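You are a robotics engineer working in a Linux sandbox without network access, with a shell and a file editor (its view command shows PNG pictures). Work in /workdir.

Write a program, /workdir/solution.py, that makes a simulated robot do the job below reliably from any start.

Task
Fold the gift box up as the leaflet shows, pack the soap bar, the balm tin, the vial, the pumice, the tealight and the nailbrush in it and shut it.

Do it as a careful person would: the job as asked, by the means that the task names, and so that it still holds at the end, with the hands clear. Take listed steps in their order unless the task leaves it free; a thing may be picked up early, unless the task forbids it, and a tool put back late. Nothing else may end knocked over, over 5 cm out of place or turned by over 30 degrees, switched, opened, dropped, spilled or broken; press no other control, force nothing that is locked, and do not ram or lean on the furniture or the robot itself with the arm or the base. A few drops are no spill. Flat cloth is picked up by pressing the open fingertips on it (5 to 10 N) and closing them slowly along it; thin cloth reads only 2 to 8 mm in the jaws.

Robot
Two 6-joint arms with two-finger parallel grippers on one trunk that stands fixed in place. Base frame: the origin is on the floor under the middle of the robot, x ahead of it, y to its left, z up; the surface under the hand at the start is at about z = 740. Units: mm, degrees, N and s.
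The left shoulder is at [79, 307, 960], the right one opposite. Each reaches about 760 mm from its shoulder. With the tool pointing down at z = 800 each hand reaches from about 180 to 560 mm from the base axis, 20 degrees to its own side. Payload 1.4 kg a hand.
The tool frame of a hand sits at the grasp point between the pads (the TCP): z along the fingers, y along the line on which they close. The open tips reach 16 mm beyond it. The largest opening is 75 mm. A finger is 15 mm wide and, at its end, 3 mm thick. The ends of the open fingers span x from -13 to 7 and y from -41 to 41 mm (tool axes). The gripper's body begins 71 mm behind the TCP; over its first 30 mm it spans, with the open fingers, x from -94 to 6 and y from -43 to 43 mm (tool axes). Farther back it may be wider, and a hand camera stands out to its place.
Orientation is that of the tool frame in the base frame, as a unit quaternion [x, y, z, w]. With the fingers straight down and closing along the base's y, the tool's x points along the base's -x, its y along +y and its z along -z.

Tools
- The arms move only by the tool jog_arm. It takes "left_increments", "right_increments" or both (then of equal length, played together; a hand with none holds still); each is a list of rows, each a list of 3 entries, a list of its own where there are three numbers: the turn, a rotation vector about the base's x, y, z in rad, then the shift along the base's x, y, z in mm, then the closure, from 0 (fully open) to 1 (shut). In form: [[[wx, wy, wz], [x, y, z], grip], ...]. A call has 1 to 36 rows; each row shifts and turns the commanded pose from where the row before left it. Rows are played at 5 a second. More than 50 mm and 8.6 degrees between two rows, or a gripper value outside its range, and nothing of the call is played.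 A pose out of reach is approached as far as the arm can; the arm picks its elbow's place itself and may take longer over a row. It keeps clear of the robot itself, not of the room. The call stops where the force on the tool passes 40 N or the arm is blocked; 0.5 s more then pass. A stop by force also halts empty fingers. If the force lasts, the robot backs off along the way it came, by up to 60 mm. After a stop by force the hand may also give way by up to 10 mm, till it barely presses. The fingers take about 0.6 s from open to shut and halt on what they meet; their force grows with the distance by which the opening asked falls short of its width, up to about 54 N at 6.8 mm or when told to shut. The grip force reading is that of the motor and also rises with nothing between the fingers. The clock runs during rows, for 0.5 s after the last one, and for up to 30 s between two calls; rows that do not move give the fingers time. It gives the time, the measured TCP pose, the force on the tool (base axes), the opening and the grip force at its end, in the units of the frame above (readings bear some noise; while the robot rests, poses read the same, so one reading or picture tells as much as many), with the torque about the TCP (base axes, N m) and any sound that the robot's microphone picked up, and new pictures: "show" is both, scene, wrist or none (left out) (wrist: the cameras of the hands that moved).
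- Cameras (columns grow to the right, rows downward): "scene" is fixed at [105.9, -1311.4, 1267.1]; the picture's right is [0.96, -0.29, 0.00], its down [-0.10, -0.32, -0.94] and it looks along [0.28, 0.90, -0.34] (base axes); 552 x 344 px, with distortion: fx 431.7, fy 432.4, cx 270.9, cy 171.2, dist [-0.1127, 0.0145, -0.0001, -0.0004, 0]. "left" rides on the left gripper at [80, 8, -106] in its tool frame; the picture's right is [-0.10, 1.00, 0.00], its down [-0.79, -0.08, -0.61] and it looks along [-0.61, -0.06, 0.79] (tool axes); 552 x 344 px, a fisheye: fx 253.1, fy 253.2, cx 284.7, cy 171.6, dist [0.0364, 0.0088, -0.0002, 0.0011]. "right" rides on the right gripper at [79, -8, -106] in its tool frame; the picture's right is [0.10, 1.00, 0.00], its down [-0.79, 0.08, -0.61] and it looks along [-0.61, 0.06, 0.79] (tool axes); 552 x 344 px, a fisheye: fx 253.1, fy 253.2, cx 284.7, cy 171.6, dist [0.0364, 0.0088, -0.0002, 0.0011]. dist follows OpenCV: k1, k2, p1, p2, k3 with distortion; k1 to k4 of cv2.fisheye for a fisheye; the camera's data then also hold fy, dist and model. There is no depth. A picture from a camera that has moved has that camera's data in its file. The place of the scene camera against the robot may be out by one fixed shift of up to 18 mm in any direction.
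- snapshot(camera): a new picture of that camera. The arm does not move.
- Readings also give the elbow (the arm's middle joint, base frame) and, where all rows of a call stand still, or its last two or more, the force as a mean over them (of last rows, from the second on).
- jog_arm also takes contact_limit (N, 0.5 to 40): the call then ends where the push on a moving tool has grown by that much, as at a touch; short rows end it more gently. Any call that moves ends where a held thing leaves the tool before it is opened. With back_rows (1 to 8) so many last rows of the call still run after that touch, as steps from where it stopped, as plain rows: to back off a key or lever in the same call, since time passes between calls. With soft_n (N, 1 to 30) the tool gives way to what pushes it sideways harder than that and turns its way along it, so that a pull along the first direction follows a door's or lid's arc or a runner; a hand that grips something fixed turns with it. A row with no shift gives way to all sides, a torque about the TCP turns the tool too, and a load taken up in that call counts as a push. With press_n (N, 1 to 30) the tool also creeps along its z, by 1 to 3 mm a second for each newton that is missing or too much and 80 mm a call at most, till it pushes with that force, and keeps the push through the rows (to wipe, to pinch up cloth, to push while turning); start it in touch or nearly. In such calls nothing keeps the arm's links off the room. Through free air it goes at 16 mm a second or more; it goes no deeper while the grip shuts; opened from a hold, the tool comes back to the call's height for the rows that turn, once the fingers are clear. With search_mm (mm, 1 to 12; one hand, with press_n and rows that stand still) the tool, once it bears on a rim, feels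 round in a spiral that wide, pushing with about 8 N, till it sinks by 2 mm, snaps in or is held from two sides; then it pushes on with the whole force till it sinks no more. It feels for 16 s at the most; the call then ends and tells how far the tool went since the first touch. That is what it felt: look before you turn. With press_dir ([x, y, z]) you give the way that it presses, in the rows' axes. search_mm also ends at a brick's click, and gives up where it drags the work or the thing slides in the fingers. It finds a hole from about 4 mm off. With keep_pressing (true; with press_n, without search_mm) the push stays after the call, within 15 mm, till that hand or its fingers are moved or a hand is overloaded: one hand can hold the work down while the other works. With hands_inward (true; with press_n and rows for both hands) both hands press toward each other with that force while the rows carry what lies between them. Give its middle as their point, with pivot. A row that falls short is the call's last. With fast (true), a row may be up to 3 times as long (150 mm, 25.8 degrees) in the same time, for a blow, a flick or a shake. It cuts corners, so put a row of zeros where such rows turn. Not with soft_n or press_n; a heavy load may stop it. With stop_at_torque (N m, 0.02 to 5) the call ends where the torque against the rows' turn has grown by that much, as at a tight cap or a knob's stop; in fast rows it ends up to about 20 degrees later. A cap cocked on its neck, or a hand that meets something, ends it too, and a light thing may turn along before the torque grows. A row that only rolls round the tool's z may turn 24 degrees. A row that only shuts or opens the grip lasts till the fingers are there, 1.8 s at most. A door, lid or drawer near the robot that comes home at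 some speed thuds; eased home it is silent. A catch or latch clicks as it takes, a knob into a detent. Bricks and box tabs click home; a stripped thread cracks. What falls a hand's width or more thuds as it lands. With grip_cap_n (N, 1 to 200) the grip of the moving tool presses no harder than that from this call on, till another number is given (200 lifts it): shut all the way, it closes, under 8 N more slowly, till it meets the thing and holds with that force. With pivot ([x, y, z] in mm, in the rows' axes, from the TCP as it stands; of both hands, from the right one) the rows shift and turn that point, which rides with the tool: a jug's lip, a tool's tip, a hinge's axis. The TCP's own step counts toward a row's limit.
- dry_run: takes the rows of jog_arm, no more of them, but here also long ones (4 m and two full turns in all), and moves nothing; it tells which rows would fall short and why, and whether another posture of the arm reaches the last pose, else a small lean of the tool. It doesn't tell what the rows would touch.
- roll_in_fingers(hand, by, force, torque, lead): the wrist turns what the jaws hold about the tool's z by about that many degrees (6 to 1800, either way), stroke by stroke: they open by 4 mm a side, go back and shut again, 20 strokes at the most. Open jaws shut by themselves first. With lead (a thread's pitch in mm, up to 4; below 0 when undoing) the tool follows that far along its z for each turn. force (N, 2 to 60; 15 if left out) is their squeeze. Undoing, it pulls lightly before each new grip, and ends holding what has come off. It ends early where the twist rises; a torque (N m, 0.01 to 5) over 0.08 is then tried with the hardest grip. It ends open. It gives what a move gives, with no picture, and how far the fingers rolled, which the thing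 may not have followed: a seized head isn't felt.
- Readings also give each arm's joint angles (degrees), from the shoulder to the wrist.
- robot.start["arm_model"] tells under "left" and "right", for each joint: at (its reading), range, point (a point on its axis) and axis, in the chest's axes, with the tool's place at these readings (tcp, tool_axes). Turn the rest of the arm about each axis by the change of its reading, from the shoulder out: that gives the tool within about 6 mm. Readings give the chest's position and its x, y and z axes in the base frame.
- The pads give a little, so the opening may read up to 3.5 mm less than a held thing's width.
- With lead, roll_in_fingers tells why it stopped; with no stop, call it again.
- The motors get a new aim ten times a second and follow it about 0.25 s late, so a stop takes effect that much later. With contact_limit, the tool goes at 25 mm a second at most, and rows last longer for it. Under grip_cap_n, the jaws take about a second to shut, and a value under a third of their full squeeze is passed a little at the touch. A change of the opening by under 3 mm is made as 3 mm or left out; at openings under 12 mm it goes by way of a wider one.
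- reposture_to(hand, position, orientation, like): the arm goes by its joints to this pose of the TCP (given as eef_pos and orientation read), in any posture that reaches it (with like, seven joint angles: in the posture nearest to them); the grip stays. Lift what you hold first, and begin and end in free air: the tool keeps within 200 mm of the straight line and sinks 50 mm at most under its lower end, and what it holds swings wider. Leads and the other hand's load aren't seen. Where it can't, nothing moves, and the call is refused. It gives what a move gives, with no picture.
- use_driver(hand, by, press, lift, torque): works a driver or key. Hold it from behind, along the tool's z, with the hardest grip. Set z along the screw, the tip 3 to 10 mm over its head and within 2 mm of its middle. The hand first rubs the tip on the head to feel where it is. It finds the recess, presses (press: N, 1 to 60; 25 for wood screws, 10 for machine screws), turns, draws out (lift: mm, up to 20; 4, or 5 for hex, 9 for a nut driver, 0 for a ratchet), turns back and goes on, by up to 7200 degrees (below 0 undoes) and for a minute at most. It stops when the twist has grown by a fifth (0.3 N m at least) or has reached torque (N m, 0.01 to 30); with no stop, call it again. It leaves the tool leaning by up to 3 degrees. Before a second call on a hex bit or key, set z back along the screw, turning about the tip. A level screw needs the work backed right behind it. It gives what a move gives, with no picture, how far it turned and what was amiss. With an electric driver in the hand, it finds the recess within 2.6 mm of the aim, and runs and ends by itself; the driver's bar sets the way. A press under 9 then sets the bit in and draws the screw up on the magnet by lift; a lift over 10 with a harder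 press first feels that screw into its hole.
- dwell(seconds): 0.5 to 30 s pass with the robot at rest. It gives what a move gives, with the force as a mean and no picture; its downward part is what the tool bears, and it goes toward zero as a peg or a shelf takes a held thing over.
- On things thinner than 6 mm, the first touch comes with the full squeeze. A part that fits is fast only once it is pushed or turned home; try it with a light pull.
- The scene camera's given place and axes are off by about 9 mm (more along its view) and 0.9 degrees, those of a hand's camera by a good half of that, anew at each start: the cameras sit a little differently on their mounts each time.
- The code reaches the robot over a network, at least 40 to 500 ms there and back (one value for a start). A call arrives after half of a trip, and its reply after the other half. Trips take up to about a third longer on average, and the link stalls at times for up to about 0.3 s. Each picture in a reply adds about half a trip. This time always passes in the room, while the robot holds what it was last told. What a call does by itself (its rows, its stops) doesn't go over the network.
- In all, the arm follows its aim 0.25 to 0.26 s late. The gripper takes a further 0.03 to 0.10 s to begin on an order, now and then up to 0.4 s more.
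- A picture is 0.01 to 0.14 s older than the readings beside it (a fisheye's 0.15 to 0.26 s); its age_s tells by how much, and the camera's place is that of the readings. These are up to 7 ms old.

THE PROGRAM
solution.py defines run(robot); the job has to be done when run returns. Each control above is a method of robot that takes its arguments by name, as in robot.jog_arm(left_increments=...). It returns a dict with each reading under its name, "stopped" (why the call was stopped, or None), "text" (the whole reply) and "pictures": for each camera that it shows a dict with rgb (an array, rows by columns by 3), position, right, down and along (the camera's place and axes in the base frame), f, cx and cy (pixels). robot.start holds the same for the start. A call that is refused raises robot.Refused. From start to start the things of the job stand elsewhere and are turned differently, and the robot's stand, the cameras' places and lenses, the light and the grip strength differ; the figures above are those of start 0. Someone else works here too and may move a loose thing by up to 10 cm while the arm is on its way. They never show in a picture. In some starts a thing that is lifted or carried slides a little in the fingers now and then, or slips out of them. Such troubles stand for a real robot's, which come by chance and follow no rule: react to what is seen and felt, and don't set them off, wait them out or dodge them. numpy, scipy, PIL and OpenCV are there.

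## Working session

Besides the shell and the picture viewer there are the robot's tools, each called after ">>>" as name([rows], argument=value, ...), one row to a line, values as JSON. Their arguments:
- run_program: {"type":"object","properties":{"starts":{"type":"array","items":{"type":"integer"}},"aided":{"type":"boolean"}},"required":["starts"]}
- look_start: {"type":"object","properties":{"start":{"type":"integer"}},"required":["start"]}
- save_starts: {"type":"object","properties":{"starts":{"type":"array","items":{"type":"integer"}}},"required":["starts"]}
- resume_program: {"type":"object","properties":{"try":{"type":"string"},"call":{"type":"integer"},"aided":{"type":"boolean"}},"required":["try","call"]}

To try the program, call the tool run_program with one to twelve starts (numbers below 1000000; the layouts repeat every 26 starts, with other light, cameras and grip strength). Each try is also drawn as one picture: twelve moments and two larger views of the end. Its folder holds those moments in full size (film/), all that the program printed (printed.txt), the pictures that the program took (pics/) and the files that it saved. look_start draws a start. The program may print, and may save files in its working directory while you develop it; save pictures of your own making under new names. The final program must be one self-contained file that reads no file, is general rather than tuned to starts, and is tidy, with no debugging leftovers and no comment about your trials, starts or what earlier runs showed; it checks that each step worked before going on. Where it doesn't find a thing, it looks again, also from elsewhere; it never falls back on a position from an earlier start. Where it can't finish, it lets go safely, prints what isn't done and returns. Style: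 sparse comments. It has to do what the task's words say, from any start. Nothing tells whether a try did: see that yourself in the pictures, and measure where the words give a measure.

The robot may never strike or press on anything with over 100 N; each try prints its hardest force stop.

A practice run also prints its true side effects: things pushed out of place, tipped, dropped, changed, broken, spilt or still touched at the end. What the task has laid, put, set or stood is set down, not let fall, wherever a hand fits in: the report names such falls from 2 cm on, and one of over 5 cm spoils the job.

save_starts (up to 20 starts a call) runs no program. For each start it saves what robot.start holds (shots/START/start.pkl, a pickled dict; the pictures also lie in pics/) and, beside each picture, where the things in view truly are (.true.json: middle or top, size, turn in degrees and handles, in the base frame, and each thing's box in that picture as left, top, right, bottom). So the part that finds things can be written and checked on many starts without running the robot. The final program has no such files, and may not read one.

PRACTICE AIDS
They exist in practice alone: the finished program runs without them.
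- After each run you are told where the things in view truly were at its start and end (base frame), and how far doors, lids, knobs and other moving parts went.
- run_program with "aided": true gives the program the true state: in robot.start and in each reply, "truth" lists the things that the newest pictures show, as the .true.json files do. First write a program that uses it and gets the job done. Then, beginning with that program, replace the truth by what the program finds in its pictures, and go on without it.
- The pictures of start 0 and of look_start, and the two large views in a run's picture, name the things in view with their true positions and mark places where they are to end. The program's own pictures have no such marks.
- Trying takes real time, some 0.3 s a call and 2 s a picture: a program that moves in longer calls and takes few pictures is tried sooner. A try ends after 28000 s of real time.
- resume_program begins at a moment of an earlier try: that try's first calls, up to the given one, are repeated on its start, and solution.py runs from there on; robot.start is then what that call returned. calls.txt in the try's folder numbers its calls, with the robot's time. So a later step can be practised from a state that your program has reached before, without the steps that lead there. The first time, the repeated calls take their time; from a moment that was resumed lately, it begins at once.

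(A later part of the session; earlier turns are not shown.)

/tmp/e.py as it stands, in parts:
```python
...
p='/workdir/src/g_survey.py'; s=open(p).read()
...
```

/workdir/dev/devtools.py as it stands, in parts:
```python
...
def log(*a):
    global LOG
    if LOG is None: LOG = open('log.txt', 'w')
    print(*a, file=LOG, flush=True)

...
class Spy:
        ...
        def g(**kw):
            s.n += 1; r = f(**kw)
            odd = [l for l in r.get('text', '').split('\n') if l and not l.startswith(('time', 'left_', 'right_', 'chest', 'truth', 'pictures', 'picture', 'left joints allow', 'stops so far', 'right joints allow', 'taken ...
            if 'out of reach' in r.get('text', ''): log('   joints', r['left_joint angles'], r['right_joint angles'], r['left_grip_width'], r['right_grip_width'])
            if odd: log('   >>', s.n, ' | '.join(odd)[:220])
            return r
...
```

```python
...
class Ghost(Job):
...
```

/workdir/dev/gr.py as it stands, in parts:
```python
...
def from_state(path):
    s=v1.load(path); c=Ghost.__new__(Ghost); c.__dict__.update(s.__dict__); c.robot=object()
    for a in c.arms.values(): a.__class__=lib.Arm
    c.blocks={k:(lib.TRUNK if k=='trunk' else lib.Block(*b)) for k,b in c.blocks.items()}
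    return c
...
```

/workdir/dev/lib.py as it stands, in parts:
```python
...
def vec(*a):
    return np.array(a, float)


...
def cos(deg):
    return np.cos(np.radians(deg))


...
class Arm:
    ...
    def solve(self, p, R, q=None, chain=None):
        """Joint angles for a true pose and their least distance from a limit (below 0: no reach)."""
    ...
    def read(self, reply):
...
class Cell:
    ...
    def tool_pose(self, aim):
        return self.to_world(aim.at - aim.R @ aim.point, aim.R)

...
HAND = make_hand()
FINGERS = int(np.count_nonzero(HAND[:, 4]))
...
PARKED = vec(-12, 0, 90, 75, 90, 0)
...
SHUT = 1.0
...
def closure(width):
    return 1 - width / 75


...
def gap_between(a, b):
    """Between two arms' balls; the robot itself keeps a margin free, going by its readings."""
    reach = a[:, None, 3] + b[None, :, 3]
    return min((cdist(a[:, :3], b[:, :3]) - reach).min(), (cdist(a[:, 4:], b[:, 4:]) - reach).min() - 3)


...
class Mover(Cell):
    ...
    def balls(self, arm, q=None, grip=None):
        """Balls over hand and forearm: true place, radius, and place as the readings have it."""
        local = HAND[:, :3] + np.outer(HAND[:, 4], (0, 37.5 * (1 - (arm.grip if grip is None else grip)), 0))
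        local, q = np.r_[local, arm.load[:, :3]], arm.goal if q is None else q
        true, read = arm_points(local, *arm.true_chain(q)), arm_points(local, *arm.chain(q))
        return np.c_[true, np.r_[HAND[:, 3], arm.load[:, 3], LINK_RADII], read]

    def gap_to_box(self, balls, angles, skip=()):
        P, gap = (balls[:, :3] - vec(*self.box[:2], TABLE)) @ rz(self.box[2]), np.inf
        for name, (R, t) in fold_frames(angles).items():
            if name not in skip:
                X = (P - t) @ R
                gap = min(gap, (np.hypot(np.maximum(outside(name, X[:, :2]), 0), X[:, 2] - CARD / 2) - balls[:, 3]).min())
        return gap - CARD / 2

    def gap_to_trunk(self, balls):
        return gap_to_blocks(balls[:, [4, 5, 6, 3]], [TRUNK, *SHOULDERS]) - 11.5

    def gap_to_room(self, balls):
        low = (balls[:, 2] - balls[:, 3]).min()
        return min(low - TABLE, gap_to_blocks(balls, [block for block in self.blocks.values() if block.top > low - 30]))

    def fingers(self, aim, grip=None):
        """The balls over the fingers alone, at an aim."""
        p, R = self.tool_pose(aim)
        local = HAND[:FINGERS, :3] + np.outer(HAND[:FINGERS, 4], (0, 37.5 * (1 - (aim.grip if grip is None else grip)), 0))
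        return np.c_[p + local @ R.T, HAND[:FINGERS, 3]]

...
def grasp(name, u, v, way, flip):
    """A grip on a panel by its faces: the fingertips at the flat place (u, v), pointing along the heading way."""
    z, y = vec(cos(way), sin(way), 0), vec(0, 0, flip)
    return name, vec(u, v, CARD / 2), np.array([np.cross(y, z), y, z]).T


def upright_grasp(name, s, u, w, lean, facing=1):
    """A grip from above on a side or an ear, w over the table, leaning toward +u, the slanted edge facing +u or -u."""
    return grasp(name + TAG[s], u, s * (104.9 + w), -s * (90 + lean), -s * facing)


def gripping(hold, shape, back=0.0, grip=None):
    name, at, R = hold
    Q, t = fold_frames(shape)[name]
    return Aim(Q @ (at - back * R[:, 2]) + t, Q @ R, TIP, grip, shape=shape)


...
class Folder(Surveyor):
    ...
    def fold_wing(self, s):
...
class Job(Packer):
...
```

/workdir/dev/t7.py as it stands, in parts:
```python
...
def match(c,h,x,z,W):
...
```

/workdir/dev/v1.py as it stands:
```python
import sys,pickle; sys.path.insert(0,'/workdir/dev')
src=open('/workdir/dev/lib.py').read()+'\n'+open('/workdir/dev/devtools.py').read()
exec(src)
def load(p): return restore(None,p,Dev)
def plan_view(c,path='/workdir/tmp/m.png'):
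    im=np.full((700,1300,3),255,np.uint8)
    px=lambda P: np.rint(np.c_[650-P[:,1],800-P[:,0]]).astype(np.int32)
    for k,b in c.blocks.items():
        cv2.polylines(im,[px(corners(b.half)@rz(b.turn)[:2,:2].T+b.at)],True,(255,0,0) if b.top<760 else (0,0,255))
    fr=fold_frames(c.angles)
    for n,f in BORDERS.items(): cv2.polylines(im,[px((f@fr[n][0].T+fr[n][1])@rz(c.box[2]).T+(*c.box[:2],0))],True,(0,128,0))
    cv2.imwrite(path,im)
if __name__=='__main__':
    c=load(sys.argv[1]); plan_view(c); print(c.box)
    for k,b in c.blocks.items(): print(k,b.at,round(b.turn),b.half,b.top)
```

```bash
cd /workdir && cat src/c_box.py; sed -n 1,120p src/b_arm.py
```

```text
# ---------------------------------------------------------------- the box
# Box frame: origin on the table under the middle of the floor, u toward the lid, v to the left.

CARD = 3.0


def mirrored(half):
    return half + [(u, -v) for u, v in half[::-1]]


def make_panels():
    """name: (parent, point on the crease, axis that folds it up, outline when flat)."""
    panels = {
        "floor": (None, (0, 0), (1, 0), mirrored([(-76.6, 106.4), (76.6, 106.4)])),
        "front": ("floor", (-76.6, 0), (0, 1), mirrored([(-125.7, 108.3), (-76.6, 108.3)])),
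        "top": ("front", (-125.7, 0), (0, 1), mirrored([(-132.4, 104), (-125.7, 104)])),
        "inner": ("top", (-132.4, 0), (0, 1), mirrored(
            [(-180.5, 41), (-183.4, 43), (-183.4, 74), (-180.5, 76), (-180.5, 101.2), (-132.4, 104)])),
        "back": ("floor", (76.6, 0), (0, -1), mirrored([(76.6, 106.4), (126, 106.4)])),
        "lid": ("back", (126, 0), (0, -1), mirrored([(126, 101.7), (269.5, 101.7)])),
        "flap": ("lid", (269.5, 0), (0, -1), mirrored([(269.5, 97.2), (310.7, 85)])),
    }
    for s, tag in ((1, "L"), (-1, "R")):
        for name, parent, point, axis, outline in (
            ("side", "floor", (0, 106.4), (s, 0), [(-73.2, 106.4), (-73.2, 155.8), (73.2, 155.8), (73.2, 106.4)]),
            ("fear", "side" + tag, (-73.2, 0), (0, 1),
             [(-133.6, 109.7), (-133.6, 144), (-113.7, 153.9), (-73.2, 153.9), (-73.2, 109.7)]),
            ("bear", "side" + tag, (73.2, 0), (0, -1),
             [(73.2, 109.7), (73.2, 153.8), (111, 153.8), (131, 143.7), (131, 109.7)]),
            ("wing", "lid", (0, 101.7), (s, 0),
             [(133.5, 101.7), (134.3, 107.4), (140.4, 118.7), (152.1, 128.6), (165.7, 136.7), (179, 142.9),
              (247.8, 142.9), (263.6, 101.7)]),
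        ):
            panels[name + tag] = (parent, (point[0], s * point[1]), axis, [(u, s * v) for u, v in outline][::s])
    return {n: (p, vec(*pt, CARD / 2), vec(*ax, 0), np.array(o, float)) for n, (p, pt, ax, o) in panels.items()}


PANELS = make_panels()
CREASES = list(PANELS)[1:]
FLAT = dict.fromkeys(CREASES, 0.0)


def fold_frames(angles):
    """For each panel the (R, t) that takes its flat place to its folded one."""
    return frames_at(*(angles[name] for name in CREASES))


@lru_cache(maxsize=256)
def frames_at(*angles):
    frames = {"floor": (np.eye(3), np.zeros(3))}
    for name, angle in zip(CREASES, angles):
        parent, point, axis, _ = PANELS[name]
        (R, t), Q = frames[parent], turn(axis, angle)
        frames[name] = R @ Q, t + R @ (point - Q @ point)
    return frames


def on_panel(angles, name, u, v, w=CARD / 2):
    R, t = fold_frames(angles)[name]
    return R @ vec(u, v, w) + t


def hull_lines(outline):
    hull = cv2.convexHull(outline.astype(np.float32))[:, 0].astype(float)
    along = unit(np.roll(hull, -1, 0) - hull)
    out = np.c_[along[:, 1], -along[:, 0]]
    return out, (hull * out).sum(1)


HULLS = {name: hull_lines(panel[3]) for name, panel in PANELS.items()}


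def outside(name, uv):
    """How far flat points lie outside a panel's hull."""
    out, reach = HULLS[name]
    return (uv @ out.T - reach).max(-1)


# ---------------------------------------------------------------- arms

WORK = vec(380, 0, TABLE)
# What differs between an arm's readings and its true pose: joint zeros, sag of the wrist,
# turn and shift of its foot, turn and shift of its camera.
ARM_SPREAD = np.r_[0.5, 1.2, 1.2, 3.5, 1.5, 3.0, 0.1, 0.2, [0.9] * 3, [9.0] * 3, [0.4] * 3, [6.0] * 3]
BACKLASH = vec(0.1, 0, 0, 0, 0.07, 0.04)
FRICTION = vec(0.15, 0.3, 0.25, 0.25, 0.28, 0.2)
STIFFNESS = vec(80, 80, 80, 10, 10, 10)
# An arm that trails its command by much more than this counts as blocked.
LONGEST_LEAD, LONGEST_WRIST_LEAD = 88, vec(7.4, 8.4)


class Arm:
    def __init__(self, name, start):
        model, chest = start["arm_model"][name], np.array(start["chest position"])
        self.name, self.side = name, 1 if name == "left" else -1
        self.used = [i for i, a in enumerate(model["axis"]) if np.linalg.norm(a) > 0.5]
        self.zero = np.array(model["at"])[self.used]
        self.low, self.high = np.array(model["range"])[self.used].T
        self.points = np.array(model["point"])[self.used] + chest
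        self.axes = unit(np.array(model["axis"])[self.used])
        self.p0 = np.array(start[name + "_eef_pos"], float)
        self.R0 = Rotation.from_matrix(np.array(model["tool_axes"]).T).as_matrix()
        self.cross = [(skew(a), skew(a) @ skew(a)) for a in self.axes]
        along = unit(vec(-0.6093, -0.0596 * self.side, 0.7907))
        right = unit(np.cross(np.cross(along, vec(-0.0975 * self.side, 0.9952, 0)), along))
        self.mount = vec(79.7, 7.8 * self.side, -106.5), np.array([right, np.cross(along, right), along]).T
        self.errors = np.zeros(len(ARM_SPREAD))
        self.q, self.trend = self.zero.copy(), np.zeros(6)
        self.goal, self.trim, self.bias = self.q.copy(), np.zeros(6), np.zeros(6)
        self.sent = self.chain(self.q)[:2]
        self.grip, self.width, self.exit, self.hold, self.load = 0.0, 75.0, [], None, np.zeros((0, 4))

    def chain(self, q):
        """Tool pose, joint points and joint axes as the readings have them."""
        R, t, points, axes = np.eye(3), np.zeros(3), np.zeros((6, 3)), np.zeros((6, 3))
        angles = np.radians(q - self.zero)
        for j, (k, kk) in enumerate(self.cross):
            points[j], axes[j] = R @ self.points[j] + t, R @ self.axes[j]
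            R = R @ (np.eye(3) + np.sin(angles[j]) * k + (1 - np.cos(angles[j])) * kk)
            t = points[j] - R @ self.points[j]
        return R @ self.p0 + t, R @ self.R0, points, axes

    def true_chain(self, q, errors=None):
        e = self.errors if errors is None else errors
        p, R, points, axes = self.chain(q)
        lever = p + R @ (-40, 0, -100) - points[3:5]
        load = 0.011 * (lever[:, 0] * axes[3:5, 1] - lever[:, 1] * axes[3:5, 0])
        q = q + e[:6]
        q[3:5] += (0.2 + e[6:8]) * load
        p, R, points, axes = self.chain(q)
        Q = spin(e[8:11])
        shift = WORK - Q @ WORK + e[11:14]
        return Q @ p + shift, Q @ R, points @ Q.T + shift, axes @ Q.T

    def pose(self, errors=None, q=None):
        return self.true_chain(self.q - BACKLASH * self.trend if q is None else q, errors)[:2]

    def camera_on_tool(self, e):
        return self.mount[0] + e[3:], spin(e[:3]) @ self.mount[1]

    def camera(self, errors=None, q=None):
        e = self.errors if errors is None else errors
        (p, R), (mp, mR) = self.pose(e, q), self.camera_on_tool(e[14:])
        return p + R @ mp, R @ mR

    def room(self, q):
        return min((q - self.low).min(), (self.high - q).min(), q[2] - 24, 65 - abs(q[4] - 90))

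    def solve(self, p, R, q=None, chain=None):
        """Joint angles for a true pose and their least distance from a limit (below 0: no reach)."""
        if q is None:
            out = heading(p - self.points[0])
            roll = wrap(heading(-R[:, 0]) - out)
            q = vec(out * self.axes[0][2], 30, 95, 35, 90, 0)
            q[5] = np.clip(roll * np.sign(self.chain(q)[3][5, 2]), -110, 110)
        for _ in range(30):
            pp, RR, points, axes = (chain or self.true_chain)(q)
            miss = np.r_[p - pp, 3.5 * spin_of(R @ RR.T)]
            if miss @ miss < 0.01:
                return q, self.room(q)
            J = np.vstack([np.radians(np.cross(axes, pp - points)).T, 3.5 * axes.T])
            step = J.T @ np.linalg.solve(J @ J.T + 0.01 * np.eye(6), miss)
            q = q + step * min(1, 25 / np.abs(step).max())
        return q, -100.0

    def strain(self, q, point, push):
        """How far the joints' aims must lead for a point of the tool to push with that force."""
        p, R, points, axes = self.true_chain(q)
        levers = np.cross(axes, p + R @ point - points)
        lead = levers @ push / 1000 / STIFFNESS
        return np.degrees(lead) / max(1, np.linalg.norm(lead @ levers) / LONGEST_LEAD, *np.degrees(abs(lead[3:5])) / LONGEST_WRIST_LEAD)

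    def pushing(self, point):
        """The force that the joints' lag tells at a point of the tool."""
        p, R, points, axes = self.true_chain(self.q)
        torque = np.radians(self.goal + self.bias + self.trim - FRICTION * self.trend - self.q) * STIFFNESS
        weight = 1 / (FRICTION * STIFFNESS)
        return np.linalg.lstsq(weight[:, None] * np.cross(axes, p + R @ point - points) / 1000, weight * torque, rcond=None)[0]

    def row_to(self, q, grip, bias):
        """The row that leads on to joint angles, ahead of them by the bias and by what friction holds back."""
        self.trim = np.clip(self.trim + q - self.goal, np.minimum(self.trim, -FRICTION), np.maximum(self.trim, FRICTION))
        self.goal, self.grip, self.bias = q, grip, bias
        p, R = self.chain(q + self.trim + bias)[:2]
        w, shift = spin_of(R @ self.sent[1].T), p - self.sent[0]
        w, shift = np.array([w, shift]) / max(1, np.linalg.norm(w) / 8.5, np.linalg.norm(shift) / 49)
        self.sent = self.sent[0] + shift, spin(w) @ self.sent[1]
        return [np.radians(w).tolist(), shift.tolist(), float(grip)]

    def read(self, reply):
        q = np.array(reply[self.name + "_joint angles"], float)[self.used]
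        p, _, points, axes = self.chain(q)
        J = np.radians(np.cross(axes, p - points)).T
        q = q + J.T @ np.linalg.solve(J @ J.T + 25 * np.eye(3), np.array(reply[self.name + "_eef_pos"]) - p)
        self.trend = np.clip(self.trend + (q - self.q) / 0.15, -1, 1)
        self.q, self.width = q, reply[self.name + "_grip_width"]
```

```bash
cd /workdir && sed -n '/===== 3/,$p' runs/078_start317/log.txt | grep -v "^  File\|^    \|^Traceback" | cut -c1-260
```

```text
===== 3 fold up the front wall
 plan left [-15, 10, 75, 70] None 12
hold sideL t519 c238 l tip[-16,109,18] lag[-1,2,-0] P[-0.1,0.0,0.7] w2.2 box[376.0,-3.0,-1.0] 
hold sideR t519 c238 r tip[-17,-107,18] lag[-2,0,0] P[0.1,-0.2,0.6] w2.2 
tilted t530 c240 r tip[-9,-109,63] lag[-2,-2,-2] P[2.8,0.5,-2.4] w2.2 box[390.0,-8.0,-1.0] z815.0 tilt74 fearR=88 fearL=88 front=74
 saw 247 right 374,-5,-1 d-4.0,-0.0,-0.2 n239 0.85 sideL=87±0.7 sideR=88±0.5(88) front=41±0.7(40)
CHECKPOINT 03 call 247
cpu 2 angles front=41 top=0 inner=0 back=0 lid=0 flap=0 sideL=87 fearL=85 bearL=86 wingL=0 sideR=88 fearR=85 bearR=90 wingR=0
===== 4 roll the wall over the ears
 plan right [-59, 0, 0] [20, 45, -40, 0, 30] 11
   joints [-11.7, -0.2, 0.0, 90.6, 74.7, 90.3, 0.1] [63.0, 18.0, 0.0, 115.0, 44.7, 90.7, -25.1] 44.8 0.0
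   >> 248 right hand out of reach, approached as far as the arm can: row 6 (row 6: the arm would meet the robot's body; short by 14.0 mm and 1.0 degrees)
front up t562 c255 r tip[-80,-59,93] lag[3,0,1] P[1.0,0.4,0.2] w0.0 box[378.0,-5.0,-1.0] sideL=85 inner=4 top=5 front=85
rolling t567 c256 r tip[-34,-58,44] lag[3,1,0] P[-0.5,-0.0,-4.1] w51.6 fearR=94 sideL=89 top=88 inner=12 front=90 sideR=89
rolled w44.3 t573 c260 r tip[-55,-59,1] lag[1,0,-7] P[-0.9,0.2,0.2] w44.3 fearR=90 sideL=91 inner=38 top=98 sideR=91
   >> 261 stopped in row 5 (right hand): the held thing left the tool; the commanded pose is now the measured one
closing w30.8 t577 c264 r tip[-61,-59,2] lag[1,0,-5] P[-0.8,-0.1,0.9] w30.8 inner=57 front=89
   >> 265 stopped in row 3 (right hand): the held thing left the tool; the commanded pose is now the measured one
   >> 267 stopped (right hand): the held thing left the tool; the commanded pose is now the measured one
closing w21.3 t582 c268 r tip[-63,-59,3] lag[5,0,-4] P[-1.3,0.4,0.1] w21.3 box[380.0,-5.0,-1.0] inner=84 top=82
pinched w8.9 t584 c269 r tip[-68,-60,3] lag[5,-1,-4] P[-1.1,0.5,2.6] w8.9 box[381.0,-7.0,-1.0] inner=105 top=75
   joints [22.9, 15.7, 0.0, 115.1, 20.2, 58.0, 25.9] [50.1, 36.7, 0.0, 108.7, 32.2, 91.2, -39.4] 0.0 8.9
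   >> 272 left hand out of reach, approached as far as the arm can: row 11 (row 11: the arm would meet the other arm; short by 33.0 mm and 5.0 degrees)
TROUBLE the left hand fell short of where it was sent t592 c273 fearL=90
   >> 274 the right forearm leant on something, up to 5 N
   joints [22.4, 15.2, 0.0, 114.9, 21.4, 59.1, 25.3] [50.0, 36.7, 0.0, 108.7, 32.2, 91.2, -39.4] 15.9 8.9
   >> 275 left hand out of reach, approached as far as the arm can: row 2 (row 2: the arm would meet the other arm; short by 8.0 mm and 0.0 degrees)
 saw 284 right 375,-6,-1 d-4.0,-0.1,-0.0 n274 0.81 front=90±0.6(90)
 plan right [-59, -10, 0] [45, 60, -60, 0, 30] 16
   >> 289 heard: click, click
front up t624 c290 r tip[-69,-53,1] lag[5,6,11] P[2.4,-0.2,-6.5] w0.0 box[359.0,-11.0,-1.0] bearL=65 inner=99 top=80 sideL=89
rolling t633 c292 r tip[-32,-57,36] lag[6,2,-7] P[-2.2,0.2,-0.2] w52.7 box[358.0,-11.0,-1.0] 
rolled w43.2 t639 c296 r tip[-50,-58,2] lag[7,1,-6] P[-1.5,0.2,0.5] w43.2 box[358.0,-11.0,-2.0] 
closing w31.9 t641 c297 r tip[-54,-58,2] lag[8,1,-5] P[-1.9,0.3,0.9] w31.9 
closing w19.2 t643 c298 r tip[-61,-58,2] lag[7,1,-5] P[-1.8,0.5,0.8] w19.2 
pinched w0.0 t646 c299 r tip[-69,-61,2] lag[5,-2,-5] P[-1.3,0.5,3.1] w0.0 
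TROUBLE the right hand does not feel the doubled wall between its fingers t646 c299 
 saw 309 right 353,-8,-3 d-1.0,-0.9,-0.6 n270 0.83 front=89±0.7(90)
 plan right [-59, -10, 0] [45, 60, -60, 0, 30] 16
front up t678 c315 r tip[-67,-54,1] lag[7,5,11] P[1.6,0.3,-7.7] w0.0 box[337.0,-11.0,-4.0] 
rolling t688 c317 r tip[-31,-57,36] lag[6,2,-7] P[-2.3,0.3,0.1] w50.5 
rolled w42.7 t693 c321 r tip[-50,-56,3] lag[7,3,-5] P[-1.6,0.1,0.4] w42.7 
closing w32.4 t694 c322 r tip[-53,-57,2] lag[9,2,-5] P[-1.7,0.7,0.8] w32.4 
closing w20.0 t696 c323 r tip[-60,-57,2] lag[9,2,-5] P[-1.9,0.5,1.1] w20.0 
pinched w0.0 t699 c324 r tip[-66,-57,3] lag[8,2,-4] P[-1.8,0.5,2.6] w0.0 
TROUBLE the right hand does not feel the doubled wall between its fingers t699 c324 
 saw 334 right 325,-10,-4 d-6.6,-1.3,-0.4 n197 0.91 front=94±0.4(90)
 plan left [0, -10] None 12
hold sideL t738 c341 l tip[-2,109,16] lag[-2,2,-2] P[-0.4,-0.1,1.9] w2.2 box[331.0,-11.0,-4.0] sideR=88 bearL=69
hold sideR t738 c341 r tip[2,-105,18] lag[2,2,-0] P[-0.1,0.6,-0.2] w2.2 
 saw 351 right 375,-2,-0 d-6.0,-0.2,-0.1 n189 0.86 front=93±0.5(90)
 plan right [-59, -10, 12] [20, 45, -40, 0, 20] 12
front up t773 c357 r tip[-68,-49,2] lag[6,8,12] P[2.8,1.5,-8.7] w0.0 box[359.0,-7.0,-2.0] 
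rolling t782 c359 r tip[-32,-58,36] lag[5,1,-8] P[-2.2,-0.0,1.1] w50.5 
rolled w44.3 t788 c363 r tip[-50,-52,3] lag[6,0,-6] P[-1.7,0.4,0.6] w44.3 
closing w32.1 t790 c364 r tip[-55,-52,3] lag[7,0,-5] P[-1.9,0.7,0.7] w32.1 
closing w19.7 t792 c365 r tip[-60,-51,3] lag[8,1,-5] P[-1.5,0.4,1.1] w19.7 
pinched w0.0 t794 c366 r tip[-66,-51,4] lag[7,1,-5] P[-1.1,0.1,3.0] w0.0 
TROUBLE the right hand does not feel the doubled wall between its fingers t794 c366 
 saw 376 right 355,-7,-2 d-1.4,0.1,0.5 n204 0.86 front=90±0.6(90)
<run_path>.Trouble: the right hand does not feel the doubled wall between its fingers
```

```bash
cd /workdir && grep -B12 -A3 "cannot reach" runs/078_start321/log.txt | cut -c1-230 | head -50; grep -B6 -A3 "cannot reach" runs/078_start315/log.txt | cut -c1-230; cat dev/gr.py; ls runs | tail -22
```

```text
 plan left [39, 56, 3] None 10
 spotted 535 left balm[445,145,748 0 0.72]d8,1 | not soap0.04 vial0.16 pumi0.18 teal0.11 nail0.17
around balm tin t1293 c537 l tip[104,184,8] lag[-1,0,0] P[-0.0,0.0,-0.1] w64.6 lid=10
gripped t1297 c538 l tip[104,184,7] lag[-1,-0,-1] P[-0.2,0.4,0.9] w39.4 
down t1307 c542 l tip[34,60,2] lag[-5,3,-1] P[0.4,0.0,-1.5] w39.4 
 saw 548 left 325,-31,-5 d1.5,3.0,-1.6 n114 0.85 back=33±1.3(34) lid=11±1.8
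 spotted 548 left soap[293,-24,743 -4 0.74]d2,4 balm[362,26,743 0 0.79]d3,2 teal[355,-96,743 0 0.89]d1,1 pumi[355,-39,743 -6 0.80]d1,3 nail[293,-87,743 172 0.37]d0,6 | not vial0.12
 spotted 551 left vial[523,113,748 56 0.55]d8,0 | not soap0.07 balm0.26 pumi0.26 teal0.13 nail0.28
 plan left [-23, 56, 3] None 8
 spotted 554 left vial[528,111,748 64 0.60]d13,-2 | not soap0.06 balm0.17 pumi0.21 teal0.06 nail0.28
around vial t1339 c559 l tip[190,159,8] lag[-1,1,-0] P[-0.3,-0.5,-0.1] w53.7 
gripped t1342 c560 l tip[190,159,8] lag[-1,1,-0] P[0.5,-0.4,-1.4] w29.6 
TROUBLE the left hand cannot reach [190. 158.  88.] of the box t1342 c560 
 spotted 566 left vial[524,111,748 48 0.53]d7,-1 | not soap0.07 balm0.28 pumi0.27 teal0.19 nail0.28
 plan left [-23, 56, 3] None 12
 spotted 569 left vial[530,110,748 54 0.63]d13,-2 | not soap0.06 balm0.15 pumi0.18 teal0.09 nail0.29
around vial t1366 c574 l tip[190,158,8] lag[-3,1,-0] P[-0.0,-0.2,-0.7] w53.7 
gripped t1370 c575 l tip[192,157,7] lag[-1,1,-1] P[-0.3,0.1,-1.0] w29.6 
TROUBLE the left hand cannot reach [193. 157.  88.] of the box t1370 c575 
 spotted 581 left vial[526,112,748 40 0.56]d8,1 | not soap0.08 balm0.29 pumi0.25 teal0.16 nail0.31
 plan left [-23, 56, 3] None 11
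 spotted 584 left vial[533,109,748 46 0.64]d15,-2 | not soap0.05 balm0.20 pumi0.25 teal0.16 nail0.28
around vial t1395 c589 l tip[193,157,8] lag[-2,1,-0] P[-0.3,0.2,0.7] w53.7 
gripped t1398 c590 l tip[195,156,8] lag[-1,0,-0] P[-0.1,0.1,-0.5] w29.6 
TROUBLE the left hand cannot reach [196. 156.  88.] of the box t1398 c590 
 spotted 596 left vial[528,110,748 34 0.56]d9,-0 | not soap0.09 balm0.31 pumi0.24 teal0.20 nail0.33
 plan left [-23, 56, 3] None 11
 spotted 599 left vial[529,109,748 40 0.64]d10,-1 | not soap0.05 balm0.28 pumi0.28 teal0.10 nail0.26
 spotted 497 left soap[314,9,743 0 0.72]d3,4 pumi[374,1,743 0 0.79]d4,4 teal[375,-58,743 0 0.85]d5,3 balm[376,63,743 0 0.61]d3,4 nail[315,-57,743 -2 0.48]d4,2 | not vial0.12
 spotted 500 left vial[578,334,748 78 0.53]d3,8 | not soap0.08 balm0.24 pumi0.48 teal0.18 nail0.28
 plan left [-23, 56, 3] None 10
 spotted 503 left vial[582,334,748 82 0.49]d7,8 | not soap0.05 balm0.25 pumi0.17 teal0.12 nail0.24
around vial t1273 c508 l tip[235,332,6] lag[-2,-1,-2] P[0.2,0.2,-1.1] w53.6 box[341.0,-1.0,-1.0] 
gripped t1277 c509 l tip[235,332,6] lag[-1,-1,-2] P[0.8,0.4,-2.1] w29.6 
TROUBLE the left hand cannot reach [237. 333.  88.] of the box t1277 c509 
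 spotted 515 left vial[580,336,748 74 0.56]d3,9 | not soap0.08 balm0.23 pumi0.54 teal0.13 nail0.28
 plan left [-23, 56, 3] None 10
 spotted 518 left vial[583,335,748 76 0.50]d6,8 | not soap0.05 balm0.25 pumi0.13 teal0.11 nail0.25
"""ghost from a state file: gr.py state first last [python statement]"""
import sys; sys.path.insert(0,'/workdir/dev')
import v1, ghost, lib
from ghost import *
def from_state(path):
    s=v1.load(path); c=Ghost.__new__(Ghost); c.__dict__.update(s.__dict__); c.robot=object()
    for a in c.arms.values(): a.__class__=lib.Arm
    c.blocks={k:(lib.TRUNK if k=='trunk' else lib.Block(*b)) for k,b in c.blocks.items()}
    return c
if __name__=='__main__':
    c=from_state(sys.argv[1]); res='ok'; t=time.time()
    if len(sys.argv)>4: exec(sys.argv[4])
    try:
        for k,(n,f) in enumerate(STEPS.items()):
            if int(sys.argv[2])<=k<=int(sys.argv[3]): c.notes=c.notes+[f'|{k}']; f(c)
    except Trouble as e: res='FAIL '+str(e)
    print(res,f'cpu{time.time()-t:.0f}',' '.join(c.notes))
071_start133
071_start138
071_start28
072_start117
072_start138
073_start115
074_start120
075_start123
076_start104
077_start117
078_start312
078_start315
078_start317
078_start319
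078_start320
078_start321
078_start325
078_start328
078_start329
078_start330
078_start334
078_start336
```

```bash
cd /workdir && cat dev/v1.py | head -30; cat > dev/t50.py <<'EOF'
import sys; sys.path.insert(0,'/workdir/dev')
from gr import *
c=from_state('/workdir/runs/078_start325/06.state')
c.box=vec(341,1,-1); c.angles.update(back=42,lid=19,wingR=87,wingL=3,flap=0)
c.verbose=True
print(c.left.errors, c.right.errors)
import traceback
for box in (c.box, vec(350,0,0), vec(330,0,0), vec(340,-25,0), vec(340,25,0)):
    twin=copy(c); twin.arms={n:copy(a) for n,a in c.arms.items()}; twin.left,twin.right=twin.arms.values()
    twin.robot,twin.holder,twin.box,twin.angles,twin.room=None,None,box,dict(c.angles),np.inf
    for arm in twin.arms.values(): arm.goal,arm.exit=PARKED,[]
    twin.note=lambda arm,b: print('  plan',arm.name,b)
    try: Job.fold_wing(twin,1); print(box,'ok',twin.room)
    except Trouble as e: print(box,e,[f.name for f in traceback.extract_tb(e.__traceback__)][-3:])
EOF
OMP_NUM_THREADS=1 python dev/t50.py
```

```text
import sys,pickle; sys.path.insert(0,'/workdir/dev')
src=open('/workdir/dev/lib.py').read()+'\n'+open('/workdir/dev/devtools.py').read()
exec(src)
def load(p): return restore(None,p,Dev)
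def plan_view(c,path='/workdir/tmp/m.png'):
    im=np.full((700,1300,3),255,np.uint8)
    px=lambda P: np.rint(np.c_[650-P[:,1],800-P[:,0]]).astype(np.int32)
    for k,b in c.blocks.items():
        cv2.polylines(im,[px(corners(b.half)@rz(b.turn)[:2,:2].T+b.at)],True,(255,0,0) if b.top<760 else (0,0,255))
    fr=fold_frames(c.angles)
    for n,f in BORDERS.items(): cv2.polylines(im,[px((f@fr[n][0].T+fr[n][1])@rz(c.box[2]).T+(*c.box[:2],0))],True,(0,128,0))
    cv2.imwrite(path,im)
if __name__=='__main__':
    c=load(sys.argv[1]); plan_view(c); print(c.box)
    for k,b in c.blocks.items(): print(k,b.at,round(b.turn),b.half,b.top)
[-0.  1. -1.  6. -1.  1. -0. -0. -0. -1. -0. 10.  1. -1.  0. -0. -0.  1. -4. -6.] [ -0.   1.   0.  -0.  -1.   2.  -0.  -0.  -1.  -1.  -0. -11. -10.   4.   0.   0.  -0.   7.   3.   1.]
  plan left (np.float64(8.728591625821602), array([48., 10.]), None)
  plan right (np.float64(-4.0604459263067945), array([  0., -30.,  55.]), None)
[341.   1.  -1.] the right hand has no room for its next move ['turn_lid_panel', 'hold_wall', 'need']
  plan left (np.float64(8.72927465317841), array([48., 10.]), None)
  plan right (np.float64(-3.742242985930673), array([  0., -30.,  55.]), None)
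[350.   0.   0.] the right hand has no room for its next move ['turn_lid_panel', 'hold_wall', 'need']
  plan left (np.float64(8.727953677935474), array([48., 10.]), None)
  plan right (np.float64(-4.084813924524351), array([  0., -30.,  55.]), None)
[330.   0.   0.] the right hand has no room for its next move ['turn_lid_panel', 'hold_wall', 'need']
  plan left (np.float64(8.27920534490577), array([40., 10.]), None)
  plan right (np.float64(0.20903045612761417), array([  1., -15.,  30.]), None)
[340. -25.   0.] the right hand has no room for its next move ['turn_lid_panel', 'hold_wall', 'need']
  plan left (np.float64(8.728137476126948), array([48., 10.]), None)
  plan right (np.float64(-3.860140370704947), array([  0., -30.,  55.]), None)
[340.  25.   0.] the right hand has no room for its next move ['turn_lid_panel', 'hold_wall', 'need']
```

```bash
cd /workdir && cat > dev/t51.py <<'EOF'
import sys; sys.path.insert(0,'/workdir/dev')
from gr import *
def parts(self,arm,aims,avoid,shapes):
    q,grip=None,arm.grip; out=[]
    for aim in aims:
        q,free=arm.solve(*self.tool_pose(aim),q); grip=grip if aim.grip is None else aim.grip
        b=self.balls(arm,q,grip)
        d=cdist(b[:,4:],avoid[:,4:])-b[:,None,3]-avoid[None,:,3]; i,j=np.unravel_index(d.argmin(),d.shape)
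        out.append((2.5*free,self.gap_to_room(b[FINGERS:]),2+self.gap_to_trunk(b),min(5+self.gap_to_box(b[FINGERS:],s) for s in [self.angles]+shapes),gap_between(b,avoid),i,avoid[j,:3]))
    return out
c=from_state('/workdir/runs/078_start325/06.state')
c.box=vec(341,1,-1); c.angles.update(back=42,lid=19,wingR=87,wingL=3,flap=0)
def hw(self,arm,avoid,shapes,force=5):
    for wall in (0,1):
      for along in (-75,-60,-45,-30,-15,0,20):
        for lean in (0,15,30,45,55,65):
            if wall: g=upright_grasp("side",arm.side,along,20,-lean)
            else:
                name,at,R=grasp("front",-96.6,-arm.side*along,-arm.side*lean,arm.side); g=name,at+(0,0,3.3),R
            f=self.fingers(gripping(g,self.angles),closure(45))
            held=("floor",g[0]) if wall else ("floor","front","top","inner","fearL","fearR")
            cl=min(self.gap_to_box(f,s,held) for s in shapes)
            aims=[gripping(g,self.angles,44/cos(lean),closure(45)),gripping(g,self.angles,0,SHUT)]
            P=parts(self,arm,aims,avoid,shapes)
            m=np.min([p[:5] for p in P],0)
            if min(cl-4,*m)>-12: print(wall,along,lean,'clear %.0f'%cl,m,[p[5] for p in P],P[-1][6])
    raise SystemExit
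Ghost.hold_wall=hw
Job.fold_wing(c,1)
EOF
OMP_NUM_THREADS=1 python dev/t51.py
```

```text
0 -75 45 clear -6 [62. 40. 73. 31.  2.] [np.int64(37), np.int64(69)] [326. -62. 921.]
0 -75 55 clear -6 [31. 11. 73. 35. 23.] [np.int64(37), np.int64(39)] [326. -62. 921.]
0 -60 45 clear 3 [ 65.  40.  73.  29. -11.] [np.int64(37), np.int64(69)] [326. -62. 921.]
0 -60 55 clear -6 [34. 11. 73. 20. 20.] [np.int64(37), np.int64(39)] [326. -62. 921.]
0 -45 55 clear 2 [38. 11. 73. 17.  6.] [np.int64(37), np.int64(69)] [326. -62. 921.]
0 -30 55 clear 14 [42. 11. 74. 18. -7.] [np.int64(37), np.int64(69)] [326. -62. 921.]
```

```bash
cd /workdir && sed -i 's/grasp("front",-96.6,/grasp("front",-76.6-34,/; s/upright_grasp("side",arm.side,along,20,-lean)/upright_grasp("side",arm.side,along,34,-lean)/; s/for lean in (0,15,30,45,55,65)/for lean in (0,15,30,45,50,55,60)/' dev/t51.py && OMP_NUM_THREADS=1 python dev/t51.py; grep -h -A1 "=====\|plan" runs/078_start330/log.txt | sed -n '/===== 6/,/===== 9/p' | cut -c1-200; sed -n '/===== 7/,/===== 8/p' runs/078_start330/log.txt | cut -c1-200
```

```text
0 -75 30 clear 11 [ 98.  69.  75.  54. -12.] [np.int64(41), np.int64(69)] [336. -47. 948.]
0 -75 45 clear 5 [62. 54. 74. 45.  1.] [np.int64(37), np.int64(39)] [326. -62. 921.]
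0 -75 50 clear 2 [47. 40. 73. 39.  6.] [np.int64(37), np.int64(39)] [326. -62. 921.]
0 -75 55 clear -0 [31. 25. 73. 35. 11.] [np.int64(37), np.int64(39)] [326. -62. 921.]
0 -75 60 clear -2 [16. 11. 72. 39. 19.] [np.int64(37), np.int64(39)] [326. -62. 921.]
0 -60 50 clear 10 [50. 40. 74. 39.  4.] [np.int64(37), np.int64(39)] [326. -62. 921.]
0 -60 55 clear 6 [34. 25. 73. 33.  7.] [np.int64(37), np.int64(39)] [326. -62. 921.]
0 -60 60 clear 3 [18. 11. 73. 26. 11.] [np.int64(37), np.int64(39)] [326. -62. 921.]
0 -45 50 clear 19 [ 54.  40.  74.  36. -10.] [np.int64(37), np.int64(48)] [280. -21. 921.]
0 -45 55 clear 14 [38. 25. 74. 31.  9.] [np.int64(37), np.int64(39)] [326. -62. 921.]
0 -45 60 clear 9 [21. 11. 73. 26.  9.] [np.int64(37), np.int64(39)] [326. -62. 921.]
0 -30 55 clear 23 [42. 25. 74. 32. -6.] [np.int64(37), np.int64(69)] [326. -62. 921.]
0 -30 60 clear 17 [25. 11. 74. 25.  9.] [np.int64(37), np.int64(69)] [326. -62. 921.]
0 -15 60 clear 28 [29. 11. 74. 26. -1.] [np.int64(37), np.int64(69)] [326. -62. 921.]
===== 6 raise the lid
 plan left [0, -10] None 12
hold sideL t675 c293 l tip[-1,106,17] lag[-1,-1,-1] P[-0.0,0.3,0.6] w2.2 box[379.0,-18.0,-2.0] 
--
 plan left [0, 0, 45] None 15
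 plan right [0, -30, 55] None 6
hold front t702 c307 r tip[-72,-29,22] lag[2,1,0] P[0.0,-0.3,0.2] w8.8 box[349.0,-3.0,-1.0] 
--
===== 7 fold the wings
 plan left [0, -10] None 12
hold sideL t756 c323 l tip[-0,107,17] lag[-0,-0,-1] P[-0.2,-0.0,0.6] w2.2 box[348.0,-4.0,-1.0] bearL=86
--
 plan right [32, 10] None 8
 plan left [0, -45, 45] None 11
hold front t783 c336 l tip[-72,44,23] lag[1,-1,1] P[0.2,-0.2,-0.5] w8.8 box[351.0,-2.0,-5.0] 
--
 plan left [0, -10] None 12
hold sideL t841 c356 l tip[0,107,17] lag[0,-0,-1] P[0.0,-0.1,-0.9] w2.2 box[350.0,-4.0,-6.0] 
--
 plan left [40, 10] None 8
 plan right [0, -30, 55] None 7
hold front t867 c367 r tip[-72,-29,22] lag[1,1,0] P[0.1,-0.2,0.4] w8.8 box[347.0,-1.0,4.0] inner=98
--
===== 8 fold the flap
 plan left [135, 35, 15, -1, 105, 38] None 30
 plan right [0, -60, 30] None 14
hold front t926 c388 r tip[-72,-59,21] lag[1,1,-0] P[-0.1,-0.6,1.5] w8.8 box[348.0,-1.0,5.0] lid=16
--
===== 9 pack the things
===== 7 fold the wings
 plan left [0, -10] None 12
hold sideL t756 c323 l tip[-0,107,17] lag[-0,-0,-1] P[-0.2,-0.0,0.6] w2.2 box[348.0,-4.0,-1.0] bearL=86
hold sideR t756 c323 r tip[-0,-107,18] lag[-0,-0,-0] P[-0.1,-0.1,0.5] w2.0 
 saw 332 right 341,-1,-5 d-7.9,1.4,-0.1 n177 0.82 back=46±0.9(44) lid=15±1.2(17)
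 plan right [32, 10] None 8
 plan left [0, -45, 45] None 11
hold front t783 c336 l tip[-72,44,23] lag[1,-1,1] P[0.2,-0.2,-0.5] w8.8 box[351.0,-2.0,-5.0] 
behind t786 c338 r tip[192,-131,130] lag[-0,-1,0] P[-0.2,-0.2,-0.0] w66.0 lid=16
drawn t790 c339 r tip[88,-131,157] lag[3,-0,-2] P[-0.4,-0.1,0.7] w24.5 
caught t792 c340 r tip[90,-129,158] lag[5,1,0] P[-0.6,0.0,0.2] w2.0 
held t804 c342 r tip[74,-79,159] lag[3,-2,1] P[-0.7,0.2,-0.5] w2.0 box[350.0,-3.0,-6.0] z743.0 tilt1 wingR=148 flap=-17 lid=18
off t813 c346 box[350.0,-3.0,-6.0] z742.0 tilt1 wingR=87 flap=-6
 saw 352 right 341,-2,-5 d-8.6,1.2,0.7 n222 0.89 back=46±1.1(42) lid=12±1.4(16) wingR=87±4.0(87)
 plan left [0, -10] None 12
hold sideL t841 c356 l tip[0,107,17] lag[0,-0,-1] P[0.0,-0.1,-0.9] w2.2 box[350.0,-4.0,-6.0] 
hold sideR t841 c356 r tip[0,-107,16] lag[0,-0,-2] P[-0.2,-0.2,1.7] w2.0 
 saw 363 right 339,-0,5 d-8.5,0.7,-0.0 n213 0.86 back=43±1.0(42) lid=16±1.4(16)
 plan left [40, 10] None 8
 plan right [0, -30, 55] None 7
hold front t867 c367 r tip[-72,-29,22] lag[1,1,0] P[0.1,-0.2,0.4] w8.8 box[347.0,-1.0,4.0] inner=98
behind t870 c369 l tip[196,132,127] lag[0,2,1] P[0.6,-0.6,-1.2] w65.5 lid=16
drawn t874 c370 l tip[88,132,158] lag[3,2,0] P[-0.2,-0.5,-0.8] w24.0 
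caught t876 c371 l tip[89,130,160] lag[4,-1,2] P[-0.6,-0.1,0.3] w2.0 
held t889 c373 l tip[75,80,160] lag[5,2,1] P[-0.8,-0.2,-1.0] w2.0 box[347.0,-1.0,5.0] wingL=148 flap=-8 lid=18
off t898 c377 wingL=86 flap=-6
 saw 383 left 340,1,5 d-7.2,1.6,-0.1 n242 0.86 back=42±0.9(43) lid=16±1.3(16) wingL=87±4.0(86)
CHECKPOINT 07 call 383
cpu 16 angles front=89 top=90 inner=90 back=42 lid=16 flap=0 sideL=89 fearL=90 bearL=86 wingL=87 sideR=89 fearR=90 bearR=90 wingR=87
===== 8 fold the flap
```

```bash
cd /workdir && cat > dev/t52.py <<'EOF'
import sys,glob,re; sys.path.insert(0,'/workdir/dev')
from gr import *
np.set_printoptions(precision=1,suppress=True,linewidth=200)
c=from_state('/workdir/runs/078_start317/03.state')
seen=set()
for f in sorted(glob.glob('/workdir/runs/0[4-9]*/log.txt')):
    L=open(f).read().split('\n')
    for a,b in zip(L,L[1:]):
        if a.startswith('   joints') and ('other arm' in b or 'body' in b):
            m=re.match(r'\s*joints (\[.*?\]) (\[.*?\]) (\S+) (\S+)',a)
            if not m or a in seen: continue
            seen.add(a)
            ql,qr=[np.array(eval(m[k]))[c.left.used] for k in (1,2)]
            bl,br=c.balls(c.left,ql,closure(float(m[3]))),c.balls(c.right,qr,closure(float(m[4])))
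            d=cdist(bl[:,4:],br[:,4:])-bl[:,None,3]-br[None,:,3]; i,j=np.unravel_index(d.argmin(),d.shape)
            print(f[14:27],b[6:30],re.findall(r'meet the ([^;]*); short by ([\d.]+)',b)[:1],'arms %.1f'%d.min(),i,j,'trunk %.1f %.1f'%(c.gap_to_trunk(bl),c.gap_to_trunk(br)))
print(len(HAND),FINGERS)
EOF
OMP_NUM_THREADS=1 python dev/t52.py | tail -50; sed -n 246,275p runs/078_start317/calls.txt | cut -c1-200
```

```text
053_start29/l 47 left hand out of reac [("robot's body", '7.0')] arms 182.5 19 0 trunk 9.5 132.1
053_start5/lo 62 right hand out of rea [("robot's body", '9.0')] arms 175.9 19 0 trunk 137.1 20.6
054_start1/lo 180 left hand out of rea [("robot's body", '4.0')] arms 299.8 63 15 trunk 23.6 138.2
059_start1/lo 199 right hand out of re [("robot's body", '24.0')] arms 394.9 58 61 trunk 138.7 33.5
059_start13/l 207 left hand out of rea [("robot's body", '10.0')] arms 249.7 63 15 trunk 35.5 136.3
062_start1/lo 194 right hand out of re [("robot's body", '25.0')] arms 331.8 34 63 trunk 136.6 36.2
062_start24/l 211 right hand out of re [("robot's body", '10.0')] arms 335.5 34 67 trunk 139.1 35.3
062_start5/lo 292 right hand out of re [("robot's body", '18.0')] arms 257.0 34 63 trunk 140.5 35.2
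066_start17/l 211 left hand out of rea [("robot's body", '10.0')] arms 261.9 63 15 trunk 34.4 137.4
066_start59/l 45 right hand out of rea [("robot's body", '4.0')] arms 152.5 20 2 trunk 76.8 7.8
066_start59/l 46 right hand out of rea [("robot's body", '7.0')] arms 152.6 20 2 trunk 76.8 8.0
066_start8/lo 309 right hand out of re [("robot's body", '3.0')] arms 283.1 58 62 trunk 139.9 35.0
071_start104/ 222 right hand out of re [("robot's body", '6.0')] arms 287.3 34 63 trunk 135.2 35.5
071_start109/ 236 right hand out of re [("robot's body", '10.0')] arms 257.7 34 63 trunk 136.5 35.5
071_start111/ 227 right hand out of re [("robot's body", '21.0')] arms 284.7 34 67 trunk 137.9 36.1
071_start113/ 236 right hand out of re [("robot's body", '30.0')] arms 307.7 34 67 trunk 136.2 35.5
071_start115/ 234 right hand out of re [("robot's body", '3.0')] arms 256.6 34 63 trunk 138.9 35.5
071_start120/ 236 right hand out of re [("robot's body", '6.0')] arms 253.9 34 63 trunk 134.9 36.1
071_start138/ 312 right hand out of re [("robot's body", '8.0')] arms 291.5 58 62 trunk 139.1 35.0
071_start28/l 264 right hand out of re [("robot's body", '7.0')] arms 290.4 34 67 trunk 138.2 35.3
078_start312/ 226 right hand out of re [("robot's body", '17.0')] arms 280.8 34 63 trunk 136.7 36.7
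078_start317/ 248 right hand out of re [("robot's body", '14.0')] arms 253.0 58 62 trunk 136.1 35.1
078_start317/ 272 left hand out of rea [('other arm', '33.0')] arms 2.8 25 70 trunk 130.1 88.6
078_start317/ 275 left hand out of rea [('other arm', '8.0')] arms 0.6 22 70 trunk 130.5 89.1
078_start319/ 231 right hand out of re [("robot's body", '22.0')] arms 274.7 34 67 trunk 137.9 36.5
078_start320/ 238 right hand out of re [("robot's body", '7.0')] arms 282.9 58 62 trunk 139.7 34.6
078_start321/ 235 right hand out of re [("robot's body", '28.0')] arms 305.0 34 67 trunk 135.5 35.3
078_start328/ 244 right hand out of re [("robot's body", '4.0')] arms 293.5 58 63 trunk 137.2 36.2
078_start330/ 241 right hand out of re [("robot's body", '3.0')] arms 258.0 34 63 trunk 139.8 36.8
078_start334/ 236 right hand out of re [("robot's body", '6.0')] arms 262.0 58 63 trunk 136.7 35.5
58 38
246 544.4 s dwell
247 544.5 s snapshot
248 548.2 s jog_arm
249 549.0 s reposture_to
250 550.2 s jog_arm
251 553.3 s jog_arm
252 554.7 s jog_arm
253 556.9 s jog_arm
254 558.7 s jog_arm
255 562.5 s jog_arm
256 567.1 s jog_arm
257 568.5 s jog_arm
258 569.9 s jog_arm
259 571.8 s jog_arm
260 573.0 s jog_arm
261 574.9 s jog_arm
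262 575.7 s reposture_to
263 576.5 s reposture_to
264 577.3 s jog_arm
265 578.7 s jog_arm
266 579.5 s reposture_to
267 580.7 s reposture_to
268 582.1 s jog_arm
269 584.5 s jog_arm
270 586.9 s jog_arm
271 588.3 s jog_arm
272 591.2 s jog_arm
273 592.0 s reposture_to
274 593.4 s jog_arm
275 594.3 s jog_arm
```

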